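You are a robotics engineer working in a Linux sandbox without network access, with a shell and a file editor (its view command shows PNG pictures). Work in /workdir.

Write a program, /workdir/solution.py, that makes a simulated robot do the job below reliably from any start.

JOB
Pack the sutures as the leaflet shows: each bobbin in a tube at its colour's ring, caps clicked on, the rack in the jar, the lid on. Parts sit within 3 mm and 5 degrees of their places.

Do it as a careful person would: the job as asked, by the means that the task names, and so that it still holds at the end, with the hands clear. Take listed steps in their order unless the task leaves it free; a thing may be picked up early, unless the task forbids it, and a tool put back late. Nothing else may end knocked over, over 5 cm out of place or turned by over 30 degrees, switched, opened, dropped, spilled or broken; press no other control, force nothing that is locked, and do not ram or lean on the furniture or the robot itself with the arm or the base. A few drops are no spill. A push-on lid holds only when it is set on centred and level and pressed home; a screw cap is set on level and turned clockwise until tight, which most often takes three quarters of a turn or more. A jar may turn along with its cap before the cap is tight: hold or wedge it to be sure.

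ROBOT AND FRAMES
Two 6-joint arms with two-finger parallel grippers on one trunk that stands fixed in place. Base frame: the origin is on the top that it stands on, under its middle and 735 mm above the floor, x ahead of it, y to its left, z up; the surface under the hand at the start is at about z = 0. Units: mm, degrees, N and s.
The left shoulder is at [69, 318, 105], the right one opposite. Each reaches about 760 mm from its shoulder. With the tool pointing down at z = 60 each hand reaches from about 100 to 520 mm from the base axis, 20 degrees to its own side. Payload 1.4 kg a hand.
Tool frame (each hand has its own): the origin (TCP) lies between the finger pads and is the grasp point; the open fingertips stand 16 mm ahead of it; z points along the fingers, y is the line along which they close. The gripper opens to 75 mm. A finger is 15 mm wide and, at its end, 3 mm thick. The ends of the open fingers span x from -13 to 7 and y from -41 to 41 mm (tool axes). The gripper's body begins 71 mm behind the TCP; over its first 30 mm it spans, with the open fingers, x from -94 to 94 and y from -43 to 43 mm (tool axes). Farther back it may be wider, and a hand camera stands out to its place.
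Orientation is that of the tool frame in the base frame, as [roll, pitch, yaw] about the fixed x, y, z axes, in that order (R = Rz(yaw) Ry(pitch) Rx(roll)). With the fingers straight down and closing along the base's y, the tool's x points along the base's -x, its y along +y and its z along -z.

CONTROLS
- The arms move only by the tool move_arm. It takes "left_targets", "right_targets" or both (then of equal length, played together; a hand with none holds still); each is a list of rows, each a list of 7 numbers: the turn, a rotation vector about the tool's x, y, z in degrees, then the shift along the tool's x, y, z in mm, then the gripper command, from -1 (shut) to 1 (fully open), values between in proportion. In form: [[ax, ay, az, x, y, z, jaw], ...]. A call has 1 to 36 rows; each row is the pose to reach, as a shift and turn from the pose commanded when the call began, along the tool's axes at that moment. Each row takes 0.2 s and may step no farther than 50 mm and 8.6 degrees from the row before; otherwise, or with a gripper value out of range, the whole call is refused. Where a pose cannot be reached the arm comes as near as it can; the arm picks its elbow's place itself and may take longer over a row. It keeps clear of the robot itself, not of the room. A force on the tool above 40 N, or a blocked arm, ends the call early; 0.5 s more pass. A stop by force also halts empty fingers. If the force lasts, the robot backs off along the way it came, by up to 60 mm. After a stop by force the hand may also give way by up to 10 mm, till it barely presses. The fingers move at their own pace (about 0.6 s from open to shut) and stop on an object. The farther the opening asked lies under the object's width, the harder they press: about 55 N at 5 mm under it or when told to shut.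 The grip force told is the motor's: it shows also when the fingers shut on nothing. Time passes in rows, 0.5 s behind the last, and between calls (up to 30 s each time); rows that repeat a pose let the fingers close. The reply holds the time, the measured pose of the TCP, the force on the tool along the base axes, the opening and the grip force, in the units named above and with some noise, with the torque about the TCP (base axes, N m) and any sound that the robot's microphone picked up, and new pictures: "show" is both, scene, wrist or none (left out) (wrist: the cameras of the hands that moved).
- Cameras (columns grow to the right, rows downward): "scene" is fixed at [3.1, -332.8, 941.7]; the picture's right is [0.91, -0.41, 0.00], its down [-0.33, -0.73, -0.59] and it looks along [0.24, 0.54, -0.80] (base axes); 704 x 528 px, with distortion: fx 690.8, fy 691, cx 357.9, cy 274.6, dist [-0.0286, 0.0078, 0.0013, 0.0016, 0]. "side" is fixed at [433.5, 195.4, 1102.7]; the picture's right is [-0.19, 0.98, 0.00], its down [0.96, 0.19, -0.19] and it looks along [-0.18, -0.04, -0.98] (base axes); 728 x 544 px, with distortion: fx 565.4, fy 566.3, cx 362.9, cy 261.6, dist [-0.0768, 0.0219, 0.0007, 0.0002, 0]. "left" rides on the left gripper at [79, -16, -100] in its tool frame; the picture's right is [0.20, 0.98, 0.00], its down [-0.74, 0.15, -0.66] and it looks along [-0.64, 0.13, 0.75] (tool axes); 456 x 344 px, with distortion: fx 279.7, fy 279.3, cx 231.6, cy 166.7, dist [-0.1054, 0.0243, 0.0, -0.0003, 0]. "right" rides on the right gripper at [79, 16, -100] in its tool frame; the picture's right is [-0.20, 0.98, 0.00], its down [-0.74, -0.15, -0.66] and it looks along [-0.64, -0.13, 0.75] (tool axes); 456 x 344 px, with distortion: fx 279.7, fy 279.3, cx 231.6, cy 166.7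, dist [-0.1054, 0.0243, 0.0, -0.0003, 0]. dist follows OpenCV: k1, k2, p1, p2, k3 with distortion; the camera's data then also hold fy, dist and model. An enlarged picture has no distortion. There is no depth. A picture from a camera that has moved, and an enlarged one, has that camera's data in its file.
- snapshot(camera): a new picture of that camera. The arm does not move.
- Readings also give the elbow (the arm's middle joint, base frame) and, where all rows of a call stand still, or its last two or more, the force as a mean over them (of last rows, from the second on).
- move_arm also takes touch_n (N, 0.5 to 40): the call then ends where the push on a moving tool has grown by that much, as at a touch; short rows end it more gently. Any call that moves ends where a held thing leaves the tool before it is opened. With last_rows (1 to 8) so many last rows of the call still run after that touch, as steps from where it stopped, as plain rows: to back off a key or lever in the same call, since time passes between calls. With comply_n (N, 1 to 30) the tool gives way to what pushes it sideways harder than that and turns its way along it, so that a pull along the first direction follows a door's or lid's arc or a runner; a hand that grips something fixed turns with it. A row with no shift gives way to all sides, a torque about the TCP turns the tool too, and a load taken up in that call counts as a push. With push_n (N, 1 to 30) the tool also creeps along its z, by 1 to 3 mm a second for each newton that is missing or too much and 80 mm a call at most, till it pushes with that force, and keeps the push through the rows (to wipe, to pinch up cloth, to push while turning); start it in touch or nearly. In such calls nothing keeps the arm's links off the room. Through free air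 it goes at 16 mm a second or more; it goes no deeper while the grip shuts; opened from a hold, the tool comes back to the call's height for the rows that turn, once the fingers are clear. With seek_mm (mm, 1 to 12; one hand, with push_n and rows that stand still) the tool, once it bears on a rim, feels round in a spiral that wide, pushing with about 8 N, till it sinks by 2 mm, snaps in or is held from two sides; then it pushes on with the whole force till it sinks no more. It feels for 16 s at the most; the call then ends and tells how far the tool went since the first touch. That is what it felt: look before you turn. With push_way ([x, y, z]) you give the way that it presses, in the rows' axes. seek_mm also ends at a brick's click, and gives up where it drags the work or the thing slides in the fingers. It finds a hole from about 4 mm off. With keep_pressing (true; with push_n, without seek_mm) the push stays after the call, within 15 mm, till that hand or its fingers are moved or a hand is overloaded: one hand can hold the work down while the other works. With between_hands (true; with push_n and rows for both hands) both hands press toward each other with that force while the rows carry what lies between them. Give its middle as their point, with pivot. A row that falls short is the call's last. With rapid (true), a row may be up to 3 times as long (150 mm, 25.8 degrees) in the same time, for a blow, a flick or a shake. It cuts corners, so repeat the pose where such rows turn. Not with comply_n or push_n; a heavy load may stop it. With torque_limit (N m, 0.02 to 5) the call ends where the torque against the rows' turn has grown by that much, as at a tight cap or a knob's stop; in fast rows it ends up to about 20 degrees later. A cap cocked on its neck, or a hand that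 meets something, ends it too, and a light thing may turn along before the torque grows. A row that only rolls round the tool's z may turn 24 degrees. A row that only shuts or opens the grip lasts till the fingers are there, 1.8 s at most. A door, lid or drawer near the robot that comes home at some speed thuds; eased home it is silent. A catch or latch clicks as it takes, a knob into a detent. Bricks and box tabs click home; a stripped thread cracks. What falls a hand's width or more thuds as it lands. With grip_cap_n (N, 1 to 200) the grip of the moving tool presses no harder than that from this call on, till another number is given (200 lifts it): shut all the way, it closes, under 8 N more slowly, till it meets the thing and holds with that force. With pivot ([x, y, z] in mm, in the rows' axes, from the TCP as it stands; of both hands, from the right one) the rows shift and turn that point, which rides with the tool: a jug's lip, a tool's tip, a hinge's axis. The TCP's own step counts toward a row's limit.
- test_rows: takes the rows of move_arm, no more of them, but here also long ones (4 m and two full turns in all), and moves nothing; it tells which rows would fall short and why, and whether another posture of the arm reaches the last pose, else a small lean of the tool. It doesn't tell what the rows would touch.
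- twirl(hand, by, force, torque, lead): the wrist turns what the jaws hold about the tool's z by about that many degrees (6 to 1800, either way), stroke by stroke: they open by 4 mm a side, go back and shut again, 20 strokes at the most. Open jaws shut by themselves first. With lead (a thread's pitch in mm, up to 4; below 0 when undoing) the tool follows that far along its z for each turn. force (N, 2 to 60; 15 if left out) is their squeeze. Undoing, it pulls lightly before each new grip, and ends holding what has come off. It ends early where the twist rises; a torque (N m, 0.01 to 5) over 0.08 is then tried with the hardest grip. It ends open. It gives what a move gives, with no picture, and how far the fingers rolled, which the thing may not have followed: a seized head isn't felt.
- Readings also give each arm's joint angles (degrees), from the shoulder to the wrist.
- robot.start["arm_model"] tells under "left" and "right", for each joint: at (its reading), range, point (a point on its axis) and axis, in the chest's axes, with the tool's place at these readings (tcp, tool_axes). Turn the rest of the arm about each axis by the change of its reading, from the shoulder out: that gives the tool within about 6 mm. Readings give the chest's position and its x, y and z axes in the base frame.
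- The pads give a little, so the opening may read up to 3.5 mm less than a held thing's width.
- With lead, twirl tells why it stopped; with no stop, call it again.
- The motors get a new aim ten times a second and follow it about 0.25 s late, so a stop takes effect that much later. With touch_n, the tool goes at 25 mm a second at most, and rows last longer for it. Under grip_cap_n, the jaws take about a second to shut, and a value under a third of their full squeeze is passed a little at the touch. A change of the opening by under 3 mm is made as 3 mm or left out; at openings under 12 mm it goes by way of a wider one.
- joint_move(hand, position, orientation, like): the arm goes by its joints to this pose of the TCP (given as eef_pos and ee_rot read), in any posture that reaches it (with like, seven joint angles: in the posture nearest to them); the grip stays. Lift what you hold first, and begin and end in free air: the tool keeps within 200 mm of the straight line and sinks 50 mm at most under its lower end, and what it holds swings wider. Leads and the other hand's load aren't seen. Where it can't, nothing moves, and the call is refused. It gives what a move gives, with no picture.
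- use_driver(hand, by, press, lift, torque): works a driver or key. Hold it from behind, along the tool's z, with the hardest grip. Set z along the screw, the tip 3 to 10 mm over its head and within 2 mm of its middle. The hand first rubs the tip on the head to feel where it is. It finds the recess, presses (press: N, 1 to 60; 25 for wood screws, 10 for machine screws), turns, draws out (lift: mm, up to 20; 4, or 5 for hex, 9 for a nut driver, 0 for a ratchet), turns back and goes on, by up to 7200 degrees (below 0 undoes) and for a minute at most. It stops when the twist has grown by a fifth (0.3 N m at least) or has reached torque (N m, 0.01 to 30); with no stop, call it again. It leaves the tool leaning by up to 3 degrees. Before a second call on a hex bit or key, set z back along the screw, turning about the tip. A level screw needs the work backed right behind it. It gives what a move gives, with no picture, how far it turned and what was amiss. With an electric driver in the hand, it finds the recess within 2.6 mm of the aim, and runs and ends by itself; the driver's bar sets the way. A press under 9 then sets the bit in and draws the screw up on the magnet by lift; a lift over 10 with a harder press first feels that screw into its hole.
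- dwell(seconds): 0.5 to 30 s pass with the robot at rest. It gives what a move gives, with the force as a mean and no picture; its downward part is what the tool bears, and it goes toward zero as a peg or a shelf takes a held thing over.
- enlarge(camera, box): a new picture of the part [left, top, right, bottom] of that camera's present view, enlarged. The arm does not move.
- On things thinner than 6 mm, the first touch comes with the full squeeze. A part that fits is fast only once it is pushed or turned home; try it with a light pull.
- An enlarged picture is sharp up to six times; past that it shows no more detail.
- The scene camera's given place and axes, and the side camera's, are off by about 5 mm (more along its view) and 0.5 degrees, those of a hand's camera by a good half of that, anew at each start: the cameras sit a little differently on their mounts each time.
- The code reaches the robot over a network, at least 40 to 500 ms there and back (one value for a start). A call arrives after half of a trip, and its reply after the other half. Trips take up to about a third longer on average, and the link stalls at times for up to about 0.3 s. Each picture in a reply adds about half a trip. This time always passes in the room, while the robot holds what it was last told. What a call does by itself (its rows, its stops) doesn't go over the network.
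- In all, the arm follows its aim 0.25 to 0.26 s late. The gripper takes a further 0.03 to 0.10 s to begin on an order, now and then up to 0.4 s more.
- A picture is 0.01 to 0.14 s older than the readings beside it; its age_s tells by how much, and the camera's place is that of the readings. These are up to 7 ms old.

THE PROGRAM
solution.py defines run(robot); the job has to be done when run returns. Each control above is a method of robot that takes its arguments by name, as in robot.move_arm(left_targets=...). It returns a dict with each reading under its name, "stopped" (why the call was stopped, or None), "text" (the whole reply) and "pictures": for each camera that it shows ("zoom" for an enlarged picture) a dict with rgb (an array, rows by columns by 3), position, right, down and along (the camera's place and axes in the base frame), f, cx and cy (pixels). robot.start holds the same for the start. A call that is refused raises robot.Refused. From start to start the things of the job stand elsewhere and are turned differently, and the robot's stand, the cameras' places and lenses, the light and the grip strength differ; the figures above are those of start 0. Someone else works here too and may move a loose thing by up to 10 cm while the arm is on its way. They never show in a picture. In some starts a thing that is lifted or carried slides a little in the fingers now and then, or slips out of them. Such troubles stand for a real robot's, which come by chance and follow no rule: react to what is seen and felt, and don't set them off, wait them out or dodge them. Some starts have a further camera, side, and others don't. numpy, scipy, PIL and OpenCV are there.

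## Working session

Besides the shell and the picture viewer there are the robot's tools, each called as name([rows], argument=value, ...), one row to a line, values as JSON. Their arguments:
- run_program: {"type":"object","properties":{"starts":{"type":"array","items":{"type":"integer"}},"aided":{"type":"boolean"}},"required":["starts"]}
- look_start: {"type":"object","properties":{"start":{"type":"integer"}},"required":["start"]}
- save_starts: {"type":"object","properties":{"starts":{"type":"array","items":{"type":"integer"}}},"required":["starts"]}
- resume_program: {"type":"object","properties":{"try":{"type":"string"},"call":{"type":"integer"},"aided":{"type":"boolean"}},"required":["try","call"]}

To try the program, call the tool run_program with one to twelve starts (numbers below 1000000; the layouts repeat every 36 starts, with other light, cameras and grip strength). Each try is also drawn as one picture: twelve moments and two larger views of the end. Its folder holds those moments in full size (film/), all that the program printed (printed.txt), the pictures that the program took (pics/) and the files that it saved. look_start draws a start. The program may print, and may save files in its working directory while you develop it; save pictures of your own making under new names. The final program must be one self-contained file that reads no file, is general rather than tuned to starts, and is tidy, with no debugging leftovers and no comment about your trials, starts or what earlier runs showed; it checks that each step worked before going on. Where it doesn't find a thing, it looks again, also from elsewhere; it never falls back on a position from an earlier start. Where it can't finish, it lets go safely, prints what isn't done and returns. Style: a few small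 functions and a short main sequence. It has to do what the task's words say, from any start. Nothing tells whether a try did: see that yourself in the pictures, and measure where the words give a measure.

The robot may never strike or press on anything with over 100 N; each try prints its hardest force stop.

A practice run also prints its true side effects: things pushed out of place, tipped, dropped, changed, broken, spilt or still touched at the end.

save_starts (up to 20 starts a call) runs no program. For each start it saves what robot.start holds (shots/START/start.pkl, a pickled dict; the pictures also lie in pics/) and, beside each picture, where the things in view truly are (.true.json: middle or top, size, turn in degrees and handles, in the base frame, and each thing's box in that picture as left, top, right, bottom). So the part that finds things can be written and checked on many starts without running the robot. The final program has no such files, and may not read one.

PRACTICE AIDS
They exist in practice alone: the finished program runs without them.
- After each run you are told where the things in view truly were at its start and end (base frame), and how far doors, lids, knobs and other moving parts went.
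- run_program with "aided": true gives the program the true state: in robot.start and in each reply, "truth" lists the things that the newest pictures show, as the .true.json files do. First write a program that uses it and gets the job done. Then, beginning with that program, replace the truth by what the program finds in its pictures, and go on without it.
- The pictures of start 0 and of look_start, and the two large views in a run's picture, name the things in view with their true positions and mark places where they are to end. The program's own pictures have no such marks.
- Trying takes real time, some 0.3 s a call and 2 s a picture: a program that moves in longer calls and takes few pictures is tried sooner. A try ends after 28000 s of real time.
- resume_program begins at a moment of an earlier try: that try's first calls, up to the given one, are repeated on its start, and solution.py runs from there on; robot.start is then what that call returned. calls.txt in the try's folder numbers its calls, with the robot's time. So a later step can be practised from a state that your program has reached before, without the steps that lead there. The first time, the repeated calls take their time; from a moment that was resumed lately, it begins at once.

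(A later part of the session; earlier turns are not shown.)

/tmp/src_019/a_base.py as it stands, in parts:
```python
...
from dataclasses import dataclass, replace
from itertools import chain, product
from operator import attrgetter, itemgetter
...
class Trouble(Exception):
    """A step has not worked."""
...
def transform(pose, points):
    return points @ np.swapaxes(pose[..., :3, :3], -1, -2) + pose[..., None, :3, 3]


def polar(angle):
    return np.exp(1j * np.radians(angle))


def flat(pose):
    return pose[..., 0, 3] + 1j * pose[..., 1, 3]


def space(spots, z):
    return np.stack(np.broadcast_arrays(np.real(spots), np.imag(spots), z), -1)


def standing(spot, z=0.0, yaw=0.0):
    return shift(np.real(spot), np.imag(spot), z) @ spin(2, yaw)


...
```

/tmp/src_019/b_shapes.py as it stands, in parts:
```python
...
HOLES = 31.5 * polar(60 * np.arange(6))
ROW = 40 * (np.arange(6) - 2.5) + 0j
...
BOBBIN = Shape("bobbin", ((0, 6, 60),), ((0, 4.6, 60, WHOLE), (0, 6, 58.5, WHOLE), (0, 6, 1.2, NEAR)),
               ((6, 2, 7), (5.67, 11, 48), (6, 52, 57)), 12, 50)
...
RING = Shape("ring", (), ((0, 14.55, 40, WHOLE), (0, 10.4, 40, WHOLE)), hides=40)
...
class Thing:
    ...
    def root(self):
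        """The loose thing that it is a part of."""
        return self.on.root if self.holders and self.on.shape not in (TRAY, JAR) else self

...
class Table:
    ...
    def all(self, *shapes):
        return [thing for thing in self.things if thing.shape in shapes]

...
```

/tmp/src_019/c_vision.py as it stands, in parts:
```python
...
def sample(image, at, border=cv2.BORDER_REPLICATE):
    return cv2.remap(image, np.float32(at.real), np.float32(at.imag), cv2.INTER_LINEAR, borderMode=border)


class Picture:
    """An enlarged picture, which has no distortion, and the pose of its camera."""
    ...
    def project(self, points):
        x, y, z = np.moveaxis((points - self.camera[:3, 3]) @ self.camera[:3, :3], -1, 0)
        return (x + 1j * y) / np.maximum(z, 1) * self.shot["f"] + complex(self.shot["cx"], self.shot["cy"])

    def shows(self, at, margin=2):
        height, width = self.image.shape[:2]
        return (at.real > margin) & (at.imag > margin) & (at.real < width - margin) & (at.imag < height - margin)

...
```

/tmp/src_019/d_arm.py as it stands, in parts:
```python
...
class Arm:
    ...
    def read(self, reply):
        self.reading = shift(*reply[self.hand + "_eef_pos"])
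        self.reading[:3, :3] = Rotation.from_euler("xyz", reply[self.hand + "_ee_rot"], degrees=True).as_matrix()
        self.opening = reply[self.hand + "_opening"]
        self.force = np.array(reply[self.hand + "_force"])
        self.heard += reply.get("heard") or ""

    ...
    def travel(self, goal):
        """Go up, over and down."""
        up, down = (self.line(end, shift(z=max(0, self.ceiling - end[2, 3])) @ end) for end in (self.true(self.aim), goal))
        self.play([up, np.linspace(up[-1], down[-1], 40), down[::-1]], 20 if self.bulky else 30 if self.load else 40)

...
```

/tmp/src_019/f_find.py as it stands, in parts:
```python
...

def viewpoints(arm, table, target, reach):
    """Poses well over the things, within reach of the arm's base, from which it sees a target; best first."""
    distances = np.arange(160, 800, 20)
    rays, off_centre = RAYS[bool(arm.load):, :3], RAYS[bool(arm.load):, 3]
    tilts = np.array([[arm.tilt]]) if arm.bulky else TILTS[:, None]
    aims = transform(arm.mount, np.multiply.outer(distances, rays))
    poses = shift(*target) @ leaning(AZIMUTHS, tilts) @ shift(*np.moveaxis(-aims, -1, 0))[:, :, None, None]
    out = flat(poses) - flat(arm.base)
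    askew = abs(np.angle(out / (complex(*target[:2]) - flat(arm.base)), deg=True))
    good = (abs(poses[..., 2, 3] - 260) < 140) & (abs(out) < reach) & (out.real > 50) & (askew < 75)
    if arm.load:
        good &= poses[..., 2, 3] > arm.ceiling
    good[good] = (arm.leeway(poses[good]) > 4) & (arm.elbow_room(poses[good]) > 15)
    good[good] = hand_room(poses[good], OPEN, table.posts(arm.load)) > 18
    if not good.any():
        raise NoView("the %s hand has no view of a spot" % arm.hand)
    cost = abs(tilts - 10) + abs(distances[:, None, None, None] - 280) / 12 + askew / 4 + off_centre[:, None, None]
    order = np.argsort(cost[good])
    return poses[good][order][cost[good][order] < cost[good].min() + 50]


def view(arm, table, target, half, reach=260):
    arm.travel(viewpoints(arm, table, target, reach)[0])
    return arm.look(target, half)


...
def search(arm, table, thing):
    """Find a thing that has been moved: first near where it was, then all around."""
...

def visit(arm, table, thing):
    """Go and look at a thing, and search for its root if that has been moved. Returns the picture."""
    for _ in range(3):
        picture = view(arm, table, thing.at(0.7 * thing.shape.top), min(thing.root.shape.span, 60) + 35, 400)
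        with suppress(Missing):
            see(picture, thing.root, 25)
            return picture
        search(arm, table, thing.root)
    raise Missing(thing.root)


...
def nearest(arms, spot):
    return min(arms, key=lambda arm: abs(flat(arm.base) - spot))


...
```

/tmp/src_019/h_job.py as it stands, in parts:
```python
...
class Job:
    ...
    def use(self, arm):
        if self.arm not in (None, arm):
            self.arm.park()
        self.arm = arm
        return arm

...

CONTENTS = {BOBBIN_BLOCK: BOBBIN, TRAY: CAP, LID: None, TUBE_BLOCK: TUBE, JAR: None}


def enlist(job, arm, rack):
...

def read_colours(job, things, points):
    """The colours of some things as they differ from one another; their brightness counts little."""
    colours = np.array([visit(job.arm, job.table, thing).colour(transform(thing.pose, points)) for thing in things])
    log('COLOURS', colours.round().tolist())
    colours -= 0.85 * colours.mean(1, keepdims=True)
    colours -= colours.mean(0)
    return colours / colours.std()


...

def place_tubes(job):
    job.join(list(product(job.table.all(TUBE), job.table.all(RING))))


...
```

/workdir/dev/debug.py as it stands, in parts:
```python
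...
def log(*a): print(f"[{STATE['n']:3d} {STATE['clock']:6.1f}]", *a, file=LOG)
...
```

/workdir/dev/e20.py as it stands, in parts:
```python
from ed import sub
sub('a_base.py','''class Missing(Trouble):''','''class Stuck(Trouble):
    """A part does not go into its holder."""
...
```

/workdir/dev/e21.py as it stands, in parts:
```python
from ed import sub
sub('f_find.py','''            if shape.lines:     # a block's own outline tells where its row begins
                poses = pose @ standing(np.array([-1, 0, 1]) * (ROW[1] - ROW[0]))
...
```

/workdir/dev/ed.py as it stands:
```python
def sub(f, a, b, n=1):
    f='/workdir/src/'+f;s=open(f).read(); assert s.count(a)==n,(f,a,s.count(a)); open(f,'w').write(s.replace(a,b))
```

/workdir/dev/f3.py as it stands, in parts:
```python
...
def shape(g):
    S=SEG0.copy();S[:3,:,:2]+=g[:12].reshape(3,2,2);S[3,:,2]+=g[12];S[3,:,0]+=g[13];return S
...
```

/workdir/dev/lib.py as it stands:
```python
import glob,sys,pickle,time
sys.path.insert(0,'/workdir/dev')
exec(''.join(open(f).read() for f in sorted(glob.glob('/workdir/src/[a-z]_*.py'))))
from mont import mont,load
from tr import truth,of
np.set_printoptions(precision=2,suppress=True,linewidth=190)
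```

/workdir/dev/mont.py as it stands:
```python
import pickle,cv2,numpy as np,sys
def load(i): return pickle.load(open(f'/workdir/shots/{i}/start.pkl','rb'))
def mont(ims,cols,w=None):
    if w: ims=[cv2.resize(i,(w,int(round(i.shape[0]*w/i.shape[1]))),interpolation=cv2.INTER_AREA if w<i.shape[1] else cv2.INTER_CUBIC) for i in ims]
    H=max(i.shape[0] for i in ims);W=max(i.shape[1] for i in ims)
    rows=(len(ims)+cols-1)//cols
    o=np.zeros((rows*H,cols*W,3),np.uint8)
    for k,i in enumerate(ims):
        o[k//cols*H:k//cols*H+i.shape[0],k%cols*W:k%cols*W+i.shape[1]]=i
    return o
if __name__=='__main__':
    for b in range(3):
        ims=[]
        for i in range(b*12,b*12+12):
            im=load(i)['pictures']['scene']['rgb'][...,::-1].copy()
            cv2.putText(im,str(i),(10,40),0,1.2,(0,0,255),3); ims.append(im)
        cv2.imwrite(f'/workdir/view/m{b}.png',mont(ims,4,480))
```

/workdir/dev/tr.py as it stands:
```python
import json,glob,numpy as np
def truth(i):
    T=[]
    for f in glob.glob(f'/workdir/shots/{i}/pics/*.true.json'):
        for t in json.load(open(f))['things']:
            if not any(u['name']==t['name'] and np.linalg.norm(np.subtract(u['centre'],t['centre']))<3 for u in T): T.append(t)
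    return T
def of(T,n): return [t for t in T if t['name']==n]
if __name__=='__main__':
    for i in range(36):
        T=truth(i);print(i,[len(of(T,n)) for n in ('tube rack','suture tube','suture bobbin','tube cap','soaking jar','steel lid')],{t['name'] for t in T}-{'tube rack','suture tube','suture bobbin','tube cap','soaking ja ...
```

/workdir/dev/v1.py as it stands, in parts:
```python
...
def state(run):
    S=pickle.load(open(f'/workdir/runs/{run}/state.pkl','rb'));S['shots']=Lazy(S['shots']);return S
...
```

View /workdir/view/a.png

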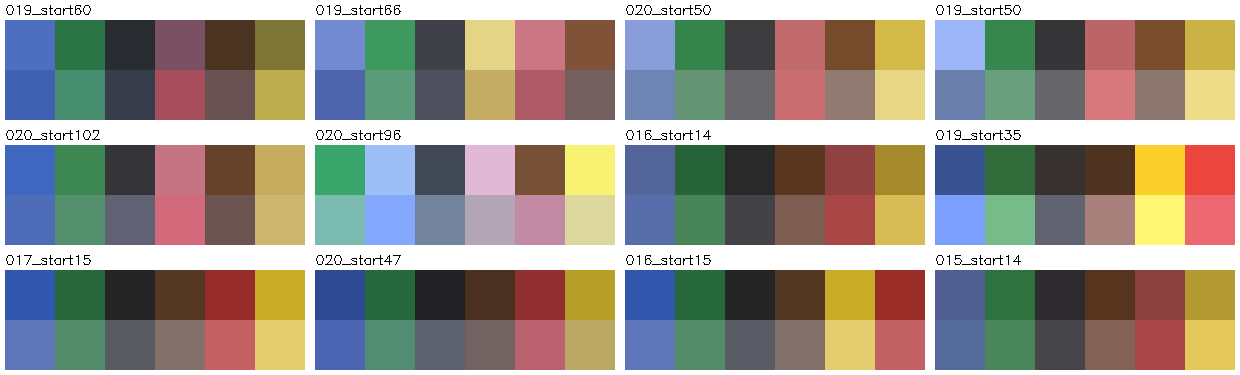

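```bash
cd /workdir/dev && cat v2.py; for r in 020_start96 019_start60; do grep -n "COLOURS" ../runs/$r/log.txt | cut -c1-200; awk '/fit block of bobbins|fit rack/' ../runs/$r/log.txt | awk -F'pic' '{print $2}' | cut -d' ' -f1 | tr '\n' ' ' | cut -c1-200; echo; done; grep -n "RECOVER the bobbin" -B42 -A8 ../runs/020_start96/log.txt | cut -c1-190 | tail -52
```

```text
from v1 import *
# usage: v2.py cols scale run:id,id run:id ...   (suffix n on scale: no fits)
ims=[]
for a in sys.argv[3:]:
    r,ids=a.split(':');S=state(r)
    ims+=[drawn(S,int(i),float(sys.argv[2].rstrip('n')),not sys.argv[2].endswith('n')) for i in ids.split(',')]
cv2.imwrite('/workdir/view/a.png',mont(ims,int(sys.argv[1])))
104:[107  343.8] COLOURS [[142.0, 156.0, 178.0], [170.0, 154.0, 166.0], [178.0, 176.0, 121.0], [92.0, 97.0, 105.0], [87.0, 146.0, 118.0], [123.0, 102.0, 84.0]]
117:[119  366.1] COLOURS [[126.0, 155.0, 151.0], [158.0, 133.0, 145.0], [122.0, 130.0, 142.0], [168.0, 166.0, 142.0], [151.0, 146.0, 153.0], [130.0, 147.0, 180.0]]
11 11 13 13 16 16 18 18 20 20 22 22 24 24 26 26 81 83 97 99 101 103 105 107 109 111 113 115 117 119 132 135 138 143 159 163 168 181 184 189 203 206 210 215 229 232 237 250 255 260 262 264 266 268 273 

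105:[108  382.9] COLOURS [[100.0, 119.0, 157.0], [125.0, 102.0, 113.0], [127.0, 123.0, 84.0], [73.0, 76.0, 80.0], [75.0, 122.0, 95.0], [98.0, 81.0, 65.0]]
118:[120  407.4] COLOURS [[95.0, 134.0, 119.0], [146.0, 100.0, 109.0], [84.0, 89.0, 98.0], [156.0, 149.0, 100.0], [115.0, 103.0, 102.0], [91.0, 111.0, 151.0]]
11 11 13 13 16 16 19 19 21 21 23 23 25 25 27 27 82 84 98 100 102 104 106 108 110 112 114 116 118 120 134 137 142 155 158 163 178 181 186 200 204 207 210 215 229 232 235 240 253 256 259 262 267 269 271

566-[424  750.9]    r  3rows last[-0.52 -0.21 -8.87 -1.  ] pos[ 314.7 -231.2  136.3] F[-0.7 -1.  -1. ] open 10.5 gf 38.2  
567-[425  750.9]  fit bobbin pic425 share 0.71 at[ 319.8 -230.1   79.4] lean[-0.  0.] moved[-0.  -0.   0.1  0.   0.1 -0. ] TRUTH-fit[-3.8  1.1  1.6] tilt 1
568-[426  750.9]  fit rack pic426 share 0.66 at[ 352.9 -237.9    0.2] lean[-0.2  0.1] moved[-0.2 -0.3  0.1 -0.2 -0.  -0.1] TRUTH-fit[ 0.3 -0.2 -0.2] tilt 0
569-[426  750.9] OFF 0.11 height 0.03
570-[427  753.4]    r  8rows last[ 3.42  0.42  7.74 -1.  ] pos[ 314.1 -230.7  130.3] F[ 0.8 -0.1  8.7] open 10.5 gf 38.3  
571-[427  753.4] ENTER -2.59 [ 0.8 -0.1  8.7]
572-[428  754.6]    r  3rows last[-4.65  1.38 -7.21 -1.  ] pos[ 316.5 -230.   136.1] F[-1.2 -0.4 -1.5] open 10.5 gf 38.0  
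573-[429  754.6]  fit bobbin pic429 share 0.75 at[ 321.9 -228.9   79.2] lean[-0.   0.1] moved[ 0.   0.1 -0.  -0.   0.   0. ] TRUTH-fit[-3.9  1.9  1.8] tilt 1
574-[430  754.6]  fit rack pic430 share 0.64 at[ 353.1 -237.7    0.3] lean[-0.3 -0.3] moved[ 0.3  0.   0.1 -0.  -0.4  0.1] TRUTH-fit[ 0.2 -0.  -0.3] tilt 0
575-[430  754.6] OFF 0.38 height -0.16
576-[431  757.0]    r  8rows last[ 3.29 -0.2   7.67 -1.  ] pos[ 315.6 -230.8  130.6] F[0.1 0.9 6.5] open 10.5 gf 38.3  
577-[431  757.0] ENTER -2.29 [0.1 0.9 6.5]
578-[432  758.4]    r  3rows last[-3.23 -3.04 -7.68 -1.  ] pos[ 315.6 -232.5  136.4] F[-1.5 -0.9 -1.8] open 10.5 gf 38.4  
579-[433  758.4]  fit bobbin pic433 share 0.73 at[ 321.3 -231.8   79.3] lean[-0.1  0. ] moved[-0.1 -0.1  0.2  0.   0.1 -0. ] TRUTH-fit[-4.3  2.8  1.7] tilt 1
580-[434  758.4]  fit rack pic434 share 0.67 at[ 353.3 -239.3    0.2] lean[-0.   0.1] moved[-0.2 -0.4  0.1 -0.1  0.1 -0.4] TRUTH-fit[-0.3  1.2 -0.2] tilt 0
581-[434  758.4] OFF 1.24 height -0.14
582-[435  759.6]    r  2rows last[-0.53 -0.8   0.16 -1.  ] pos[ 315.4 -232.7  136.5] F[1.3 0.2 0.4] open 10.5 gf 38.7  
583-[436  759.6]  fit bobbin pic436 share 0.75 at[ 321.3 -232.1   79.3] lean[-0.1 -0. ] moved[-0.1 -0.   0.1 -0.  -0.   0. ] TRUTH-fit[-4.2  3.1  1.7] tilt 1
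584-[437  759.6]  fit rack pic437 share 0.66 at[ 353.4 -239.3    0.2] lean[-0.1 -0. ] moved[ 0.1 -0.   0.1 -0.1 -0.1  0. ] TRUTH-fit[-0.2  1.3 -0.2] tilt 0
585-[437  759.6] OFF 1.16 height -0.09
586-[438  760.9]    r  2rows last[ 0.02 -0.44  0.02 -1.  ] pos[ 315.8 -234.   136.6] F[-0.9  0.4  0. ] open 10.5 gf 38.5  
587-[439  760.9]  fit bobbin pic439 share 0.72 at[ 321.4 -233.1   79.2] lean[-0.1 -0.1] moved[ 0.1  0.  -0.  -0.1 -0.   0. ] TRUTH-fit[-4.3  3.2  1.8] tilt 1
588-[440  760.9]  fit rack pic440 share 0.63 at[ 353.2 -239.2    0.2] lean[-0.1  0. ] moved[-0.1  0.2  0.1 -0.1 -0.  -0.1] TRUTH-fit[-0.1  1.2 -0.2] tilt 0
589-[440  760.9] OFF 0.13 height -0.19
590-[441  763.3]    r  8rows last[ 3.33  0.33  7.67 -1.  ] pos[ 315.6 -234.   130.5] F[0.  1.3 6.9] open 10.5 gf 38.2  
591-[441  763.3] ENTER -2.56 [0.  1.3 6.9]
592-[442  764.5]    r  3rows last[-6.03  1.41 -6.64 -1.  ] pos[ 319.2 -233.1  136. ] F[-1.8  0.3 -1. ] open 10.5 gf 38.1  
593-[443  764.5]  fit bobbin pic443 share 0.74 at[ 325.  -232.4   78.8] lean[-0.1 -0. ] moved[-0.1 -0.   0.   0.1  0.  -0. ] TRUTH-fit[-4.   2.4  2.2] tilt 1
594-[444  764.5]  fit rack pic444 share 0.66 at[ 353.1 -239.1    0.2] lean[0.1 0.1] moved[0.1 0.2 0.1 0.  0.1 0. ] TRUTH-fit[-0.2  1.  -0.2] tilt 0
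595-[444  764.5] OFF 0.55 height -0.65
596-[445  767.0]    r  8rows last[ 3.28  0.44  7.48 -1.  ] pos[ 318.4 -232.8  130.6] F[0.8 0.  4.9] open 10.5 gf 38.8  
597-[445  767.0] ENTER -2.57 [0.8 0.  4.9]
598-[446  768.4]    r 13rows last[10.9   0.52 26.02 -1.  ] pos[ 318.  -233.   130.7] F[-3.  -0.9  1.7] open 10.5 gf 38.4 {'touch_n': 10} {'stopped': "stopped in row 4 (right hand): the force
599-[446  768.4] SINK 39.5 69.65 [-3.  -0.9  1.7]
600-[447  769.5]    r  3rows last[ 2.43  0.39 -7.43 -1.  ] pos[ 313.5 -230.7  135.3] F[ 0.1  0.  -0.6] open 10.5 gf 38.3  
601-[448  770.5]    r  2rows last[-0.07 -0.28 -0.39 -1.  ] pos[ 313.9 -231.1  135.5] F[-0.4  0.2 -1.2] open 10.5 gf 38.8  
602-[449  771.5]    r  2rows last[ 0.08 -0.19 -0.39 -1.  ] pos[ 313.9 -231.1  135.6] F[ 0.   0.4 -1.1] open 10.5 gf 39.0  
603-[450  771.5]  fit bobbin pic450 share 0.72 at[ 318.9 -230.3   78.5] lean[0.4 0. ] moved[ 0.   0.  -0.1  0.   0.1 -0. ] TRUTH-fit[-4.2  2.3  1.5] tilt 2
604-[451  771.5]  fit rack pic451 share 0.64 at[ 353.4 -238.7    0.4] lean[-0.1  0.1] moved[ 0.4 -0.   0.3 -0.2 -0.   0.2] TRUTH-fit[-0.3  0.7 -0.4] tilt 0
605-[451  771.5] OFF 0.33 height -1.03
606-[452  773.9]    r  8rows last[ 3.4   0.16  7.35 -1.  ] pos[ 312.8 -231.9  130.8] F[0.8 0.1 7.1] open 10.5 gf 38.2  
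607-[452  773.9] ENTER -2.4 [0.8 0.1 7.1]
608:[452  773.9] RECOVER the bobbin does not go in
609-[453  774.7]    r  1rows last[ 0.  0.  0. -1.] pos[ 312.9 -231.9  130.8] F[0.1 1.8 6.9] open 10.5 gf 38.4  
610-[454  779.2]    r 19rows last[  39.15   73.36 -126.43   -1.  ] pos[ 244.6 -142.3  229.1] F[ 0.2  0.8 -0.2] open 10.5 gf 37.4  
611-[455  779.2]  fit rack pic455 share 0.77 at[ 353.  -237.2   -0.5] lean[-0.  -0.2] moved[ 0.9 -0.9 -0.8  0.1 -0.2  0.1] TRUTH-fit[ 0.  -0.6  0.5] tilt 0
612-[455  779.2] MOVE right bobbin to spot cost 0.11 tilt 25 az 180 30 drop 0
613-[456  783.2]    r 16rows last[131.9   27.    78.76  -1.  ] pos[ 142.4 -169.4  114.3] F[-0.2  1.5  0.5] open 10.5 gf 38.1  
614-[457  783.2]  fit bobbin pic457 share 0.74 at[ 141.8 -158.7   56.9] lean[ 0.1 -0.1] moved[ 0.   0.  -0.  -0.  -0.1  0. ] TRUTH-fit[-3.8 -0.2  1.1] tilt 1
615-[458  784.9]    r  5rows last[ 9.44  0.39 23.13 -1.  ] pos[ 143.1 -169.4   88.9] F[-0.5  0.9  0.3] open 10.5 gf 38.0  
616-[459  784.9]  fit bobbin pic459 share 0.75 at[ 142.7 -158.4   31.3] lean[-0.  -0.1] moved[-0.   0.  -0.   0.  -0.1 -0. ] TRUTH-fit[-3.7 -0.5  1.7] tilt 1
```

```bash
cd /workdir/dev && python v2.py 6 0.62n 020_start96:97,99,101,103,105,107,109,111,113,115,117,119 019_start60:98,100,102,104,106,108,110,112,114,116,118,120
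```

```text
(no output)
```

View /workdir/view/a.png

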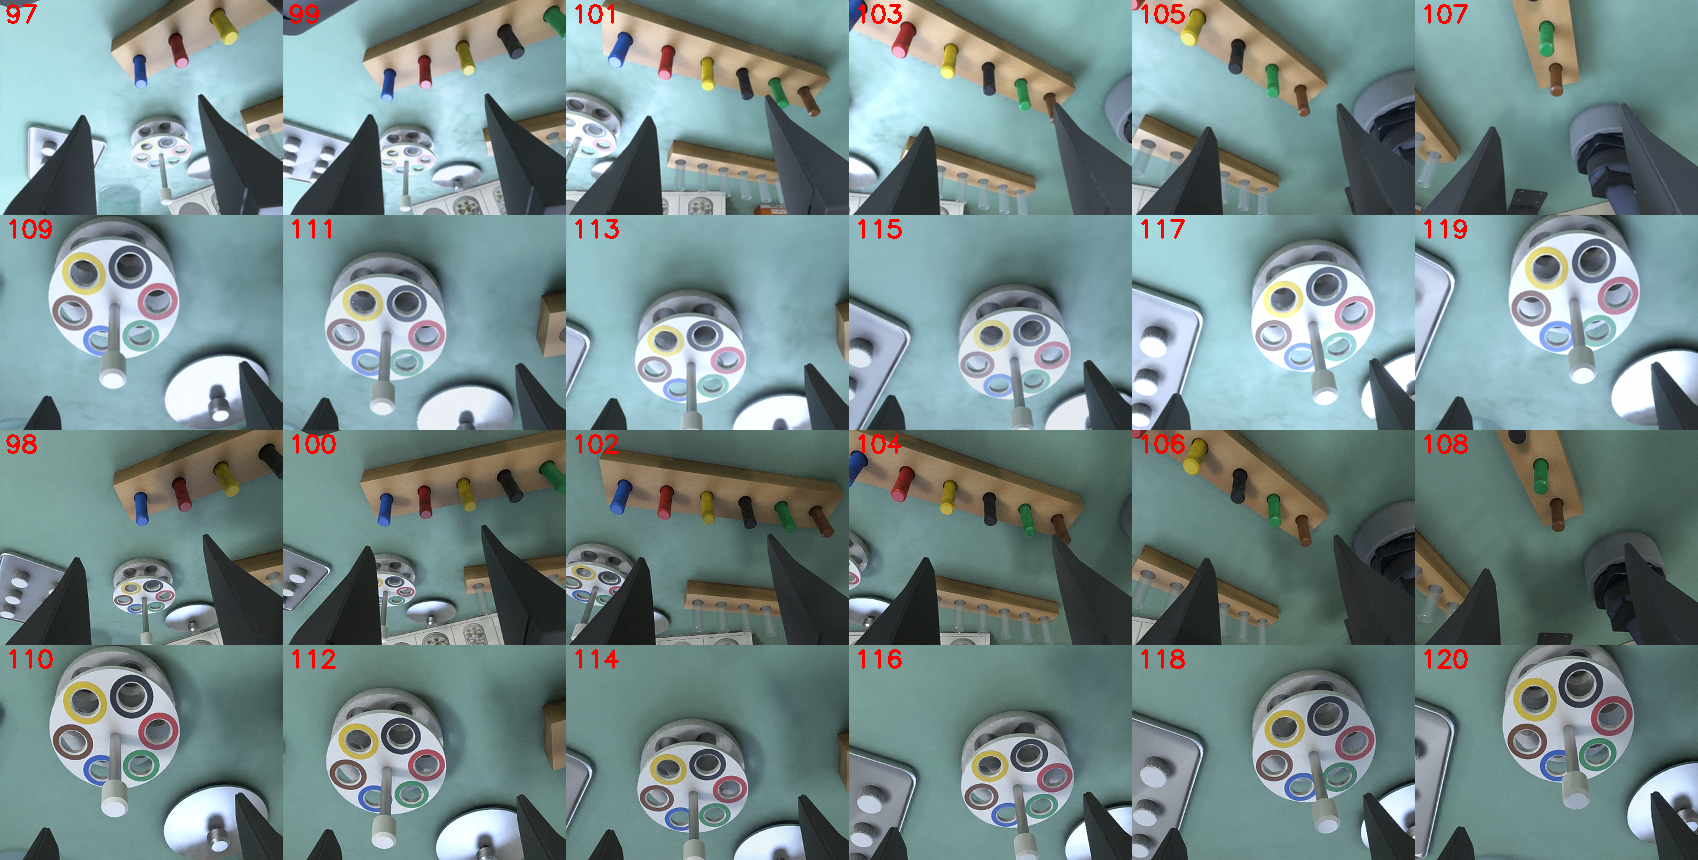

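```bash
cd /workdir/dev && cat v1.py | head -30; cat > c1.py <<'E'
# gathers the colour pictures of all runs
from lib import *
import re,os
data={}
for d in sorted(glob.glob('../runs/0[12][0-9]_start*')):
    if not os.path.exists(d+'/state.pkl'): continue
    ids=[int(l[1:4]) for l in open(d+'/log.txt') if 'COLOURS' in l]
    if len(ids)<2: continue
    S=pickle.load(open(d+'/state.pkl','rb'))
    if 'cams' not in S: continue
    out=[]
    for name,last in zip(('block of bobbins','rack'),ids):
        F=[f for f in S['fits'] if f['name']==name and f['id']<=last][-6:]
        out.append([(S['shots'][f['id']],S['cams'][f['id']] if f['id'] in S['cams'] else f['camera'],f['pose']) for f in F])
    data[d[8:]]=out
print(len(data));pickle.dump(data,open('/tmp/colours.pkl','wb'))
E
python c1.py; ls -la /tmp/colours.pkl
```

```text
from lib import *
# usage: v1.py run first last [cols] [w]: montage of the program's pictures with the fits drawn
class Lazy(dict):
    def __getitem__(s,k):
        v=dict.__getitem__(s,k)
        return dict(v,rgb=cv2.imdecode(v['rgb'],1)) if v['rgb'].ndim<3 else v
def state(run):
    S=pickle.load(open(f'/workdir/runs/{run}/state.pkl','rb'));S['shots']=Lazy(S['shots']);return S
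SH={s.name:s for s in list(globals().values()) if isinstance(s,Shape)}
def drawn(S,i,scale=1,fits=True,which='pose'):
    sh=S['shots'][i];im=cv2.resize(sh['rgb'][...,::-1],None,fx=scale,fy=scale,interpolation=cv2.INTER_CUBIC)
    for f in S['fits']:
        if f['id']==i and fits:
            P=Picture(sh,f['camera']);s=SH.get(f['name']);s=replace(s,hidden=f['hidden']) if s else FINGERS
            for a in P.trace(s,f[which])[1]:
                if abs(a)<2000: cv2.circle(im,(int(((a.real+.5)*scale-.5)*8),int(((a.imag+.5)*scale-.5)*8)),int(4+2*scale),(255,0,255),-1,cv2.LINE_AA,3)
    cv2.putText(im,str(i),(5,22),0,.8,(0,0,255),2);return im
if __name__=='__main__':
    S=state(sys.argv[1]);a=sys.argv[2]
    ids=[int(x) for x in a.split(',')] if '-' not in a else [i for i in S['shots'] if int(a.split('-')[0])<=i<=int(a.split('-')[1])]
    cols=int(sys.argv[3]);sc=float(sys.argv[4])
    cv2.imwrite('/workdir/view/a.png',mont([drawn(S,i,sc,len(sys.argv)<6) for i in ids],cols))
70
-rw-r--r-- 1 agent agent 173134422 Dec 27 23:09 /tmp/colours.pkl
```

```bash
cd /workdir/dev && cat > c2.py <<'E'
from lib import *
data=pickle.load(open('/tmp/colours.pkl','rb'));out={}
around=polar(np.arange(0,360,10))
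for run,(B,R) in data.items():
    if len(B)<6 or len(R)<6: continue
    res={}
    def pics(V): return [(Picture(dict(s,rgb=cv2.imdecode(s['rgb'],1)),c),p) for s,c,p in V]
    PB,PR=pics(B),pics(R)
    def samples(P,slots,z,pts):
        o=np.zeros((6,6,len(pts),3))
        for v,(pic,pose) in enumerate(P):
            for k,s in enumerate(slots):
                at=pic.project(transform(pose@standing(s,z),pts));o[v,k]=sample(pic.image,at[None])[0];o[v,k][~pic.shows(at)]=np.nan
        return o
    res['top']=samples(PB,ROW,5,space(2.5*around,np.resize([60,56,52],36)))
    res['side']=samples(PB,ROW,5,space(2.5*around,np.resize([28,33,38,43,48],36)))
    res['ring']=samples(PR,HOLES,0,space(12.5*around,40))
    res['plate']=samples(PR,HOLES,0,space(17*around,40))
    out[run]=res
pickle.dump(out,open('/tmp/samples.pkl','wb'));print(len(out))
E
python c2.py && cat > c3.py <<'E'
import pickle,numpy as np,itertools,cv2,warnings
warnings.simplefilter('ignore')
D=pickle.load(open('/tmp/samples.pkl','rb'));P=np.array(list(itertools.permutations(range(6))));I=np.arange(6)
def n(c,w=.85):
    c=c-w*c.mean(-1,keepdims=True);c=c-c.mean(-2,keepdims=True);return c/c.std(axis=(-1,-2),keepdims=True)
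own=lambda a:np.median(a,2)[I,I]
lin=lambda c:(c**2/128/255)**2.2
def allv(a,f): return n(np.median(f(np.nanmedian(a,2)),0),0)
V={
'old':lambda d:(n(own(d['top'])),n(own(d['ring']))),
'side':lambda d:(n(own(d['side'])),n(own(d['ring']))),
'side+all':lambda d:(n(own(d['side'])),allv(d['ring'],n)),
'side+all.7':lambda d:(n(own(d['side']),.7),allv(d['ring'],lambda c:n(c,.7))),
'side+all1':lambda d:(n(own(d['side']),1),allv(d['ring'],lambda c:n(c,1))),
'side+all.5':lambda d:(n(own(d['side']),.5),allv(d['ring'],lambda c:n(c,.5))),
'rgb':lambda d:(n(own(d['side'])**2),allv(d['ring'],lambda c:n(c**2))),
'lin':lambda d:(n(lin(own(d['side']))),allv(d['ring'],lambda c:n(lin(c)))),
}
def solve(b,r):
    tot=(np.linalg.norm(b[:,None]-r,axis=2)**2)[I,P].sum(1);o=np.argsort(tot);return P[o[0]],tot[o[1]]-tot[o[0]],tot[o[0]]
if __name__=='__main__':
  ref={k:solve(*V['side+all'](d))[0] for k,d in D.items()}
  print({tuple((p-p[0])%6) for p in map(np.array,ref.values())})
  for name,f in V.items():
    R=[(solve(*f(d)),k) for k,d in D.items()];m=np.array([r[0][1] for r in R]);t=np.array([r[0][2] for r in R])
    print(f'{name:11} differs',[k for (p,_,_),k in R if (p!=ref[k]).any()],'margins',np.sort(m)[:6].round(2),'median',np.median(m).round(2),'worst totals',np.sort(t)[-3:].round(2),R[m.argmin()][1])
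E
python c3.py
```

```text
62
{(np.int64(0), np.int64(2), np.int64(4), np.int64(3), np.int64(1), np.int64(5))}
old         differs ['020_start96'] margins [0.04 0.74 1.15 1.23 1.44 1.81] median 2.47 worst totals [2.55 2.77 3.04] 019_start60
side        differs [] margins [1.63 1.75 1.83 1.89 1.91 1.96] median 2.57 worst totals [0.72 0.92 1.11] 020_start96
side+all    differs [] margins [1.45 1.62 1.75 1.8  1.8  1.81] median 2.53 worst totals [1.   1.13 1.66] 020_start96
side+all.7  differs [] margins [1.27 1.54 1.73 1.76 1.77 1.77] median 2.51 worst totals [1.29 1.53 1.86] 020_start96
side+all1   differs [] margins [1.53 1.65 1.69 1.77 1.78 1.79] median 2.48 worst totals [0.9  0.98 1.6 ] 020_start96
side+all.5  differs [] margins [0.95 1.35 1.36 1.45 1.57 1.6 ] median 2.46 worst totals [2.25 2.35 2.38] 020_start96
rgb         differs [] margins [0.95 0.96 1.09 1.1  1.12 1.15] median 1.89 worst totals [1.92 2.19 2.48] 015_start9
lin         differs [] margins [0.17 0.18 0.23 0.23 0.25 0.25] median 0.73 worst totals [4.96 6.4  7.41] 015_start9
```

```bash
cd /workdir/dev && python - <<'E'
from ed import sub
sub('f_find.py','def viewpoints(arm, table, target, reach):','def viewpoints(arm, table, target, reach, tilt=10):')
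sub('f_find.py','cost = abs(tilts - 10) +','cost = abs(tilts - tilt) +')
sub('f_find.py','''def view(arm, table, target, half, reach=260):
    arm.travel(viewpoints(arm, table, target, reach)[0])''','''def view(arm, table, target, half, reach=260, tilt=10):
    arm.travel(viewpoints(arm, table, target, reach, tilt)[0])''')
sub('f_find.py','def visit(arm, table, thing):','def visit(arm, table, thing, tilt=10):')
sub('f_find.py','min(thing.root.shape.span, 60) + 35, 400)','min(thing.root.shape.span, 60) + 35, 400, tilt)')
s=open('../src/h_job.py').read()
a=s.index('def read_colours(');b=s.index('def place_tubes(')
new='''def read_colours(job, things, points, tilt):
    """The colours of some things as they differ from one another; their brightness counts little."""
    colours = np.array([visit(job.arm, job.table, thing, tilt).colour(transform(thing.pose, points)) for thing in things])
    log('COLOURS', colours.round().tolist())
    colours -= 0.85 * colours.mean(1, keepdims=True)
    colours -= colours.mean(0)
    return colours / colours.std()


def match_colours(job):
    """Pair bobbins and rings, from further views till one pairing is clearly the best."""
    bobbins, rings = job.table.all(BOBBIN), job.table.all(RING)
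    around = polar(np.arange(0, 360, 10))
    side, band = space(2.5 * around, np.linspace(28, 48, len(around))), space(12.5 * around, RING.top)
    pairings, totals = np.array(list(permutations(range(len(rings))))), 0
    job.use(nearest(job.arms, flat(rings[0].root.pose)))
    for tilt in (10, -10, 30):
        misfits = norm(read_colours(job, bobbins, side, tilt)[:, None] - read_colours(job, rings, band, tilt), axis=2) ** 2
        totals = totals + misfits[np.arange(len(bobbins)), pairings].sum(1)
        best, second = np.argsort(totals)[:2]
        log('PAIRING', (pairings[best] - pairings[best][0]) % 6, 'total', totals[best], 'margin', totals[second] - totals[best])
        if totals[second] - totals[best] > CLEAR_LEAD:
            break
    else:
        raise Trouble("the colours cannot be told apart")
    for colour, (bobbin, ring) in enumerate(zip(bobbins, pairings[best])):
        bobbin.colour = rings[ring].colour = colour


'''
s=s[:a]+new+s[b:]
s=s.replace("JAR: None}\n","JAR: None}\nCLEAR_LEAD = 1.2    # of the best pairing of colours over the next\n")
open('../src/h_job.py','w').write(s)
sub('a_base.py','from itertools import chain, product','from itertools import chain, permutations, product')
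E
grep -n "MOVE right bobbin to tube" ../runs/020_start96/log.txt | tail -3; awk 'NR>=505 && NR<=566' ../runs/020_start96/log.txt | cut -c1-175 | grep -v "fit rack"
```

```text
484:[367  687.0] MOVE right bobbin to tube cost 0.55 tilt 20 az 60 10 drop 44
520:[391  717.3] MOVE right bobbin to tube cost 0.44 tilt 25 az 30 -10 drop 36
629:[466  796.6] MOVE right bobbin to tube cost 0.44 tilt 25 az 30 -10 drop 36
[383  707.6]  fit tube pic383 share 0.58 at[ 342.9 -208.3    4.1] lean[0.2 0.1] moved[-0.1  0.1  0.   0.1 -0.1  0. ] TRUTH-fit[-0.1  1.2 -0.1] tilt 0
[384  709.5]    r  5rows last[ 8.05 -0.22 22.96 -1.  ] pos[ 338.6 -211.8  136.1] F[1.4 1.8 0.4] open 10.8 gf 38.1  
[385  709.5]  fit bobbin pic385 share 0.74 at[ 342.8 -208.5   79.8] lean[0.4 0.2] moved[-0.  -0.   0.1  0.   0.  -0. ] TRUTH-fit[-2.   1.4  1.2] tilt 0
[386  709.5] OFF 0.94 height 0.14
[387  712.0]    r  8rows last[ 2.39 -0.3   7.89 -1.  ] pos[ 338.6 -210.9  128.1] F[ 0.1 -0.5  1.5] open 10.8 gf 38.1  
[387  712.0] ENTER -4.59 [ 0.1 -0.5  1.5]
[388  714.4]    r  9rows last[ 6.32 -0.06 18.58 -1.  ] pos[ 338.9 -211.1  108.4] F[ 0.5 -0.1  0.2] open 10.8 gf 38.2 {'touch_n': 10} 
[388  714.4] SINK 47.5 47.68 [ 0.5 -0.1  0.2]
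[389  715.3]    r  1rows last[ 0.   -0.    0.   -0.56] pos[ 339.4 -211.2  108.4] F[-1.2 -0.6 -1.3] open 16.7 gf 0.1  
[390  717.3]    r  7rows last[ -9.6   -0.08 -26.43  -0.56] pos[ 341.  -210.9  136.2] F[1.6 1.3 0.5] open 16.7 gf 0.0  
[391  717.3]  fit bobbin pic391 share 0.80 at[ 344.1 -208.6    8.3] lean[ 0.2 -0. ] moved[ 0.1  0.  -0.1  0.2  0.   0. ] TRUTH-fit[-0.2  0.7 -0.3] tilt 0
[391  717.3] COSTS [0.44]
[391  717.3] MOVE right bobbin to tube cost 0.44 tilt 25 az 30 -10 drop 36
[392  721.8]    r 18rows last[193.14  73.19 -14.49  -0.31] pos[ 141.3 -170.2   90.6] F[0.3 0.1 1.9] open 25.7 gf 0.1  
[393  721.8]  fit block of bobbins pic393 share 0.77 at[ 150.9 -177.7    0.1] lean[ 0.  -0.1] moved[ 0.3  0.1 -0.  -0.  -0.1  0.2] 
[393  721.8]  fit bobbin pic393 share 0.81 at[ 141.7 -160.     5.1] lean[-0.1 -0.3] moved[-0.  -0.1 -0.1 -0.2 -0.1  0. ] TRUTH-fit[ 0.3  1.1 -0.1] tilt 0
[394  723.1]    r  3rows last[ 3.38 -1.03 10.2  -0.31] pos[ 144.2 -170.7   79.7] F[-0.9  0.7  1.4] open 25.7 gf 0.0  
[395  723.1]  fit block of bobbins pic395 share 0.77 at[ 151.1 -177.7   -0.1] lean[ 0. -0.] moved[ 0.4 -0.1 -0.1 -0.  -0.  -0.2] 
[395  723.1]  fit bobbin pic395 share 0.85 at[ 142.4 -159.8    4.7] lean[-0.3 -0.4] moved[-0.1 -0.  -0.2 -0.2 -0.  -0. ] TRUTH-fit[-0.3  1.   0.3] tilt 0
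[396  724.7]    r  4rows last[ 7.18  0.34 17.09 -0.31] pos[ 143.6 -171.    59.7] F[-0.1  1.   1.6] open 25.7 gf 0.0  
[397  725.7]    r  2rows last[-0.3  -0.02 -0.23 -0.31] pos[ 143.6 -171.1   59.7] F[0.2 0.7 1.2] open 25.7 gf 0.0  
[398  726.7]    r  2rows last[-0.31  0.01 -0.23 -0.31] pos[ 143.6 -171.    60.5] F[-0.3  0.7 -0.4] open 25.7 gf 0.1  
[399  726.7]  fit block of bobbins pic399 share 0.77 at[ 150.8 -177.3    0.5] lean[-0.  -0.1] moved[ 0.1  0.5  0.6 -0.1 -0.1  0. ] 
[399  726.7]  fit bobbin pic399 share 0.79 at[ 142.9 -158.9    5.1] lean[-0.5 -0.6] moved[-0.  -0.  -0.2 -0.2 -0.   0. ] TRUTH-fit[-0.7  0.2 -0.1] tilt 0
[400  727.8]    r  2rows last[-0.99  0.42 -0.15 -0.31] pos[ 144.4 -169.9   60.9] F[-0.7  0.5 -0.7] open 25.7 gf 0.1  
[401  727.8]  fit block of bobbins pic401 share 0.75 at[ 151.2 -177.5    0.3] lean[-0.  -0.1] moved[ 0.   0.3  0.1 -0.  -0.  -0. ] 
[401  727.8]  fit bobbin pic401 share 0.82 at[ 143.8 -159.     4.7] lean[-0.7 -0.6] moved[-0.1 -0.  -0.2 -0.2  0.   0. ] TRUTH-fit[-1.4  0.3  0.3] tilt 0
[402  729.2]    r  1rows last[-0.  0.  0. -1.] pos[ 144.5 -169.4   61.1] F[-0.5 -1.2  0.3] open 10.5 gf 38.3 {'grip_cap_n': 45} 
[403  729.2]  fit block of bobbins pic403 share 0.75 at[ 150.5 -177.1    0.4] lean[-0.1 -0.1] moved[ 0.2  0.4  0.2 -0.1 -0.   0.2] 
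[403  729.2]  fit bobbin pic403 share 0.72 at[ 143.8 -158.2    4.7] lean[-1.  -0.7] moved[ 0.   0.  -0.1 -0.3  0.1  0. ] TRUTH-fit[-1.3 -0.5  0.3] tilt 0
[404  731.5]    r  8rows last[-13.27   0.1  -30.19  -1.  ] pos[ 144.5 -169.    94.3] F[ 0.8 -1.  -1.5] open 10.5 gf 38.1  
[405  731.5]  fit bobbin pic405 share 0.74 at[ 143.6 -158.2   37.9] lean[-1.1 -0.4] moved[-0.  -0.6  0.1  0.2  0.1 -0.1] TRUTH-fit[-2.1 -0.6  0.1] tilt 0
[406  736.9]    r 24rows last[-135.19 -141.86   -9.59   -1.  ] pos[ 319.2 -231.9  159.5] F[0.8 0.4 1.2] open 10.5 gf 38.3  
[407  736.9]  fit bobbin pic407 share 0.74 at[ 323.1 -231.3  102.6] lean[0.4 0.4] moved[-0.1 -0.1  0.2  0.1  0.2 -0. ] TRUTH-fit[-3.4  2.   1.4] tilt 2
[408  736.9]  fit tube pic408 share 0.58 at[ 321.1 -231.7    3.9] lean[0.5 0.3] moved[ 0.1 -0.  -0.   0.1  0.1  0. ] TRUTH-fit[0.5 1.6 0.1] tilt 0
[409  738.9]    r  5rows last[ 9.99  0.13 22.35 -1.  ] pos[ 316.8 -233.   136.2] F[1.1 1.9 1.1] open 10.5 gf 38.1  
[410  738.9]  fit bobbin pic410 share 0.72 at[ 321.3 -232.    79.1] lean[ 0.2 -0. ] moved[-0.1 -0.1  0.2 -0.   0.1  0. ] TRUTH-fit[-3.4  3.1  1.9] tilt 1
[411  738.9] OFF 0.24 height -0.26
[412  741.3]    r  8rows last[ 3.72 -0.11  7.52 -1.  ] pos[ 317.5 -232.5  130.4] F[-0.8  0.2  8.8] open 10.5 gf 38.5  
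[412  741.3] ENTER -2.02 [-0.8  0.2  8.8]
[413  742.5]    r  3rows last[-3.26 -0.13 -7.74 -1.  ] pos[ 316.5 -233.4  136. ] F[-1.2 -0.1 -0.9] open 10.5 gf 38.8  
[414  742.5]  fit bobbin pic414 share 0.73 at[ 321.7 -232.6   79.1] lean[-0.1 -0.1] moved[-0.3 -0.   0.3  0.  -0.  -0. ] TRUTH-fit[-3.7  2.6  1.9] tilt 1
[415  742.5] OFF 0.66 height -0.27
[416  744.9]    r  8rows last[ 3.45  0.21  7.44 -1.  ] pos[ 316.4 -233.2  130.4] F[-0.8  0.6 10.2] open 10.5 gf 38.3  
[416  744.9] ENTER -2.33 [-0.8  0.6 10.2]
[417  746.1]    r  3rows last[-4.63 -0.08 -7.18 -1.  ] pos[ 317.8 -233.5  135.9] F[-1.1 -0.6  0. ] open 10.5 gf 38.4  
[418  746.1]  fit bobbin pic418 share 0.75 at[ 323.2 -232.6   78.9] lean[-0.1 -0. ] moved[-0.1 -0.   0.2 -0.  -0.   0. ] TRUTH-fit[-4.1  2.6  2.1] tilt 1
[419  746.1] OFF 1.08 height -0.43
[420  747.3]    r  2rows last[ 0.29  0.79 -0.21 -1.  ] pos[ 317.3 -232.6  135.7] F[-1.3 -0.9 -1. ] open 10.5 gf 38.1  
[421  747.3]  fit bobbin pic421 share 0.74 at[ 323.  -231.7   78.9] lean[-0.1 -0. ] moved[-0.1 -0.   0.1  0.   0.  -0. ] TRUTH-fit[-3.9  1.7  2.1] tilt 1
[422  747.3] OFF 0.92 height -0.56
[423  749.8]    r  8rows last[ 3.53  0.86  7.17 -1.  ] pos[ 316.6 -232.   130.2] F[-0.4  0.9  9.1] open 10.5 gf 38.6  
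[423  749.8] ENTER -2.74 [-0.4  0.9  9.1]
[424  750.9]    r  3rows last[-0.52 -0.21 -8.87 -1.  ] pos[ 314.7 -231.2  136.3] F[-0.7 -1.  -1. ] open 10.5 gf 38.2  
```

```bash
cd /workdir/dev && cat > x11.py <<'E'
import glob,re,sys,collections,numpy as np
N=collections.defaultdict(collections.Counter);E=collections.defaultdict(list)
for d in sorted(sum((glob.glob(f'../runs/{r}_start*') for r in sys.argv[1:]),[])):
    cur=None
    def close():
        if cur: 
            N[cur['k']][cur['n']]+=1
            if cur['n']>2: print(d[8:],cur['k'],cur['n'],cur['id'],cur.get('err'))
    for l in open(d+'/log.txt'):
        m=re.search(r'MOVE \w+ (.*) to (\w+) cost .* az (\S+) (\S+) drop',l)
        if m: close();cur=dict(k=(m[1],m[2]),n=0,az=float(m[4]),id=l[:5],last={})
        m=re.search(r'fit (bobbin|tube|rack) pic.*TRUTH-fit\[([^]]*)\]',l)
        if m and cur: cur['last'][m[1]]=np.array(m[2].split(),float)
        if 'ENTER' in l and cur:
            cur['n']+=1
            if cur['n']==1 and cur['k'] in(('bobbin','tube'),('tube','ring')) and cur['k'][0] in cur['last'] and 'rack' in cur['last']:
                e=cur['last'][cur['k'][0]]-cur['last']['rack'];c=complex(*e[:2])*np.exp(-1j*np.radians(cur['az']))
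                cur['err']=np.round([c.real,c.imag,e[2]],1);E[cur['k']].append(cur['err'])
    close()
for k,v in N.items(): print(k,sorted(v.items()))
for k,v in E.items(): v=np.array(v);print(k,len(v),v.mean(0).round(2),v.std(0).round(2),np.percentile(v[:,0],[1,5,50,95,99]))
E
python x11.py 018 019 020
```

```text
018_start12 ('bobbin', 'tube') 3 [318  [-2.7 -0.3  1. ]
018_start18 ('bobbin', 'tube') 7 [408  [-1.  -0.6  1.2]
018_start20 ('bobbin', 'tube') 3 [383  [-1.9  0.7  1.8]
018_start21 ('bobbin', 'tube') 3 [369  [-1.9 -0.7  1.1]
018_start21 ('bobbin', 'tube') 3 [416  [-0.9 -0.8  0.5]
018_start32 ('cap', 'tube') 8 [422  None
018_start32 ('cap', 'tube') 8 [566  None
018_start32 ('cap', 'tube') 8 [696  None
018_start32 ('cap', 'tube') 8 [829  None
018_start32 ('cap', 'tube') 8 [949  None
018_start32 ('cap', 'tube') 8 [1087 None
018_start32 ('cap', 'tube') 8 [1219 None
018_start32 ('cap', 'tube') 8 [1348 None
018_start5 ('bobbin', 'tube') 3 [301  [-1.4 -0.8  1.3]
019_start21 ('bobbin', 'tube') 3 [423  [-2.2 -0.9  1.3]
019_start35 ('bobbin', 'tube') 3 [379  [-1.7  0.2  1.6]
019_start35 ('bobbin', 'tube') 3 [410  [-1.2 -0.9  1. ]
019_start48 ('bobbin', 'tube') 3 [422  [-1.  -0.5  0.8]
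019_start54 ('bobbin', 'tube') 3 [381  [-1.1 -0.3  1.6]
019_start63 ('bobbin', 'tube') 8 [347  [-3.7  0.9  2.5]
019_start63 ('bobbin', 'tube') 7 [432  [-5.1  1.5  1.8]
020_start102 ('bobbin', 'tube') 3 [315  [-1.1  0.9  1.3]
020_start102 ('bobbin', 'tube') 3 [359  [-3.2 -0.1  1.6]
020_start102 ('bobbin', 'tube') 3 [413  [-2.4  0.5  1.2]
020_start134 ('bobbin', 'tube') 3 [367  [-2.3 -0.6  1.9]
020_start134 ('bobbin', 'tube') 3 [414  [-2.4 -0.2  1.4]
020_start134 ('cap', 'tube') 3 [502  None
020_start50 ('bobbin', 'tube') 3 [414  [-1.   0.1  1.4]
020_start96 ('bobbin', 'tube') 8 [391  [-3.9  1.1  2.1]
020_start96 ('bobbin', 'tube') 7 [466  [-3.9  0.9  2.3]
('tube', 'ring') [(0, 14), (1, 204)]
('bobbin', 'tube') [(1, 180), (2, 5), (3, 16), (7, 3), (8, 2)]
('cap', 'tube') [(0, 5), (1, 191), (2, 6), (3, 1), (8, 8)]
('full rack', 'jar') [(0, 26), (1, 30), (2, 1)]
('lid', 'jar') [(0, 2), (1, 31)]
('cap', 'spot') [(1, 1)]
('jar', 'spot') [(0, 1), (1, 8)]
('rack', 'spot') [(1, 2)]
('bobbin', 'spot') [(1, 2)]
('full rack', 'spot') [(1, 1)]
('tube', 'ring') 204 [-0.83 -0.15  0.73] [0.68 0.54 0.58] [-2.2   -2.    -0.8    0.2    0.697]
('bobbin', 'tube') 206 [-1.56 -0.12  1.3 ] [0.67 0.52 0.43] [-3.89 -2.6  -1.5  -0.7  -0.2 ]
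```

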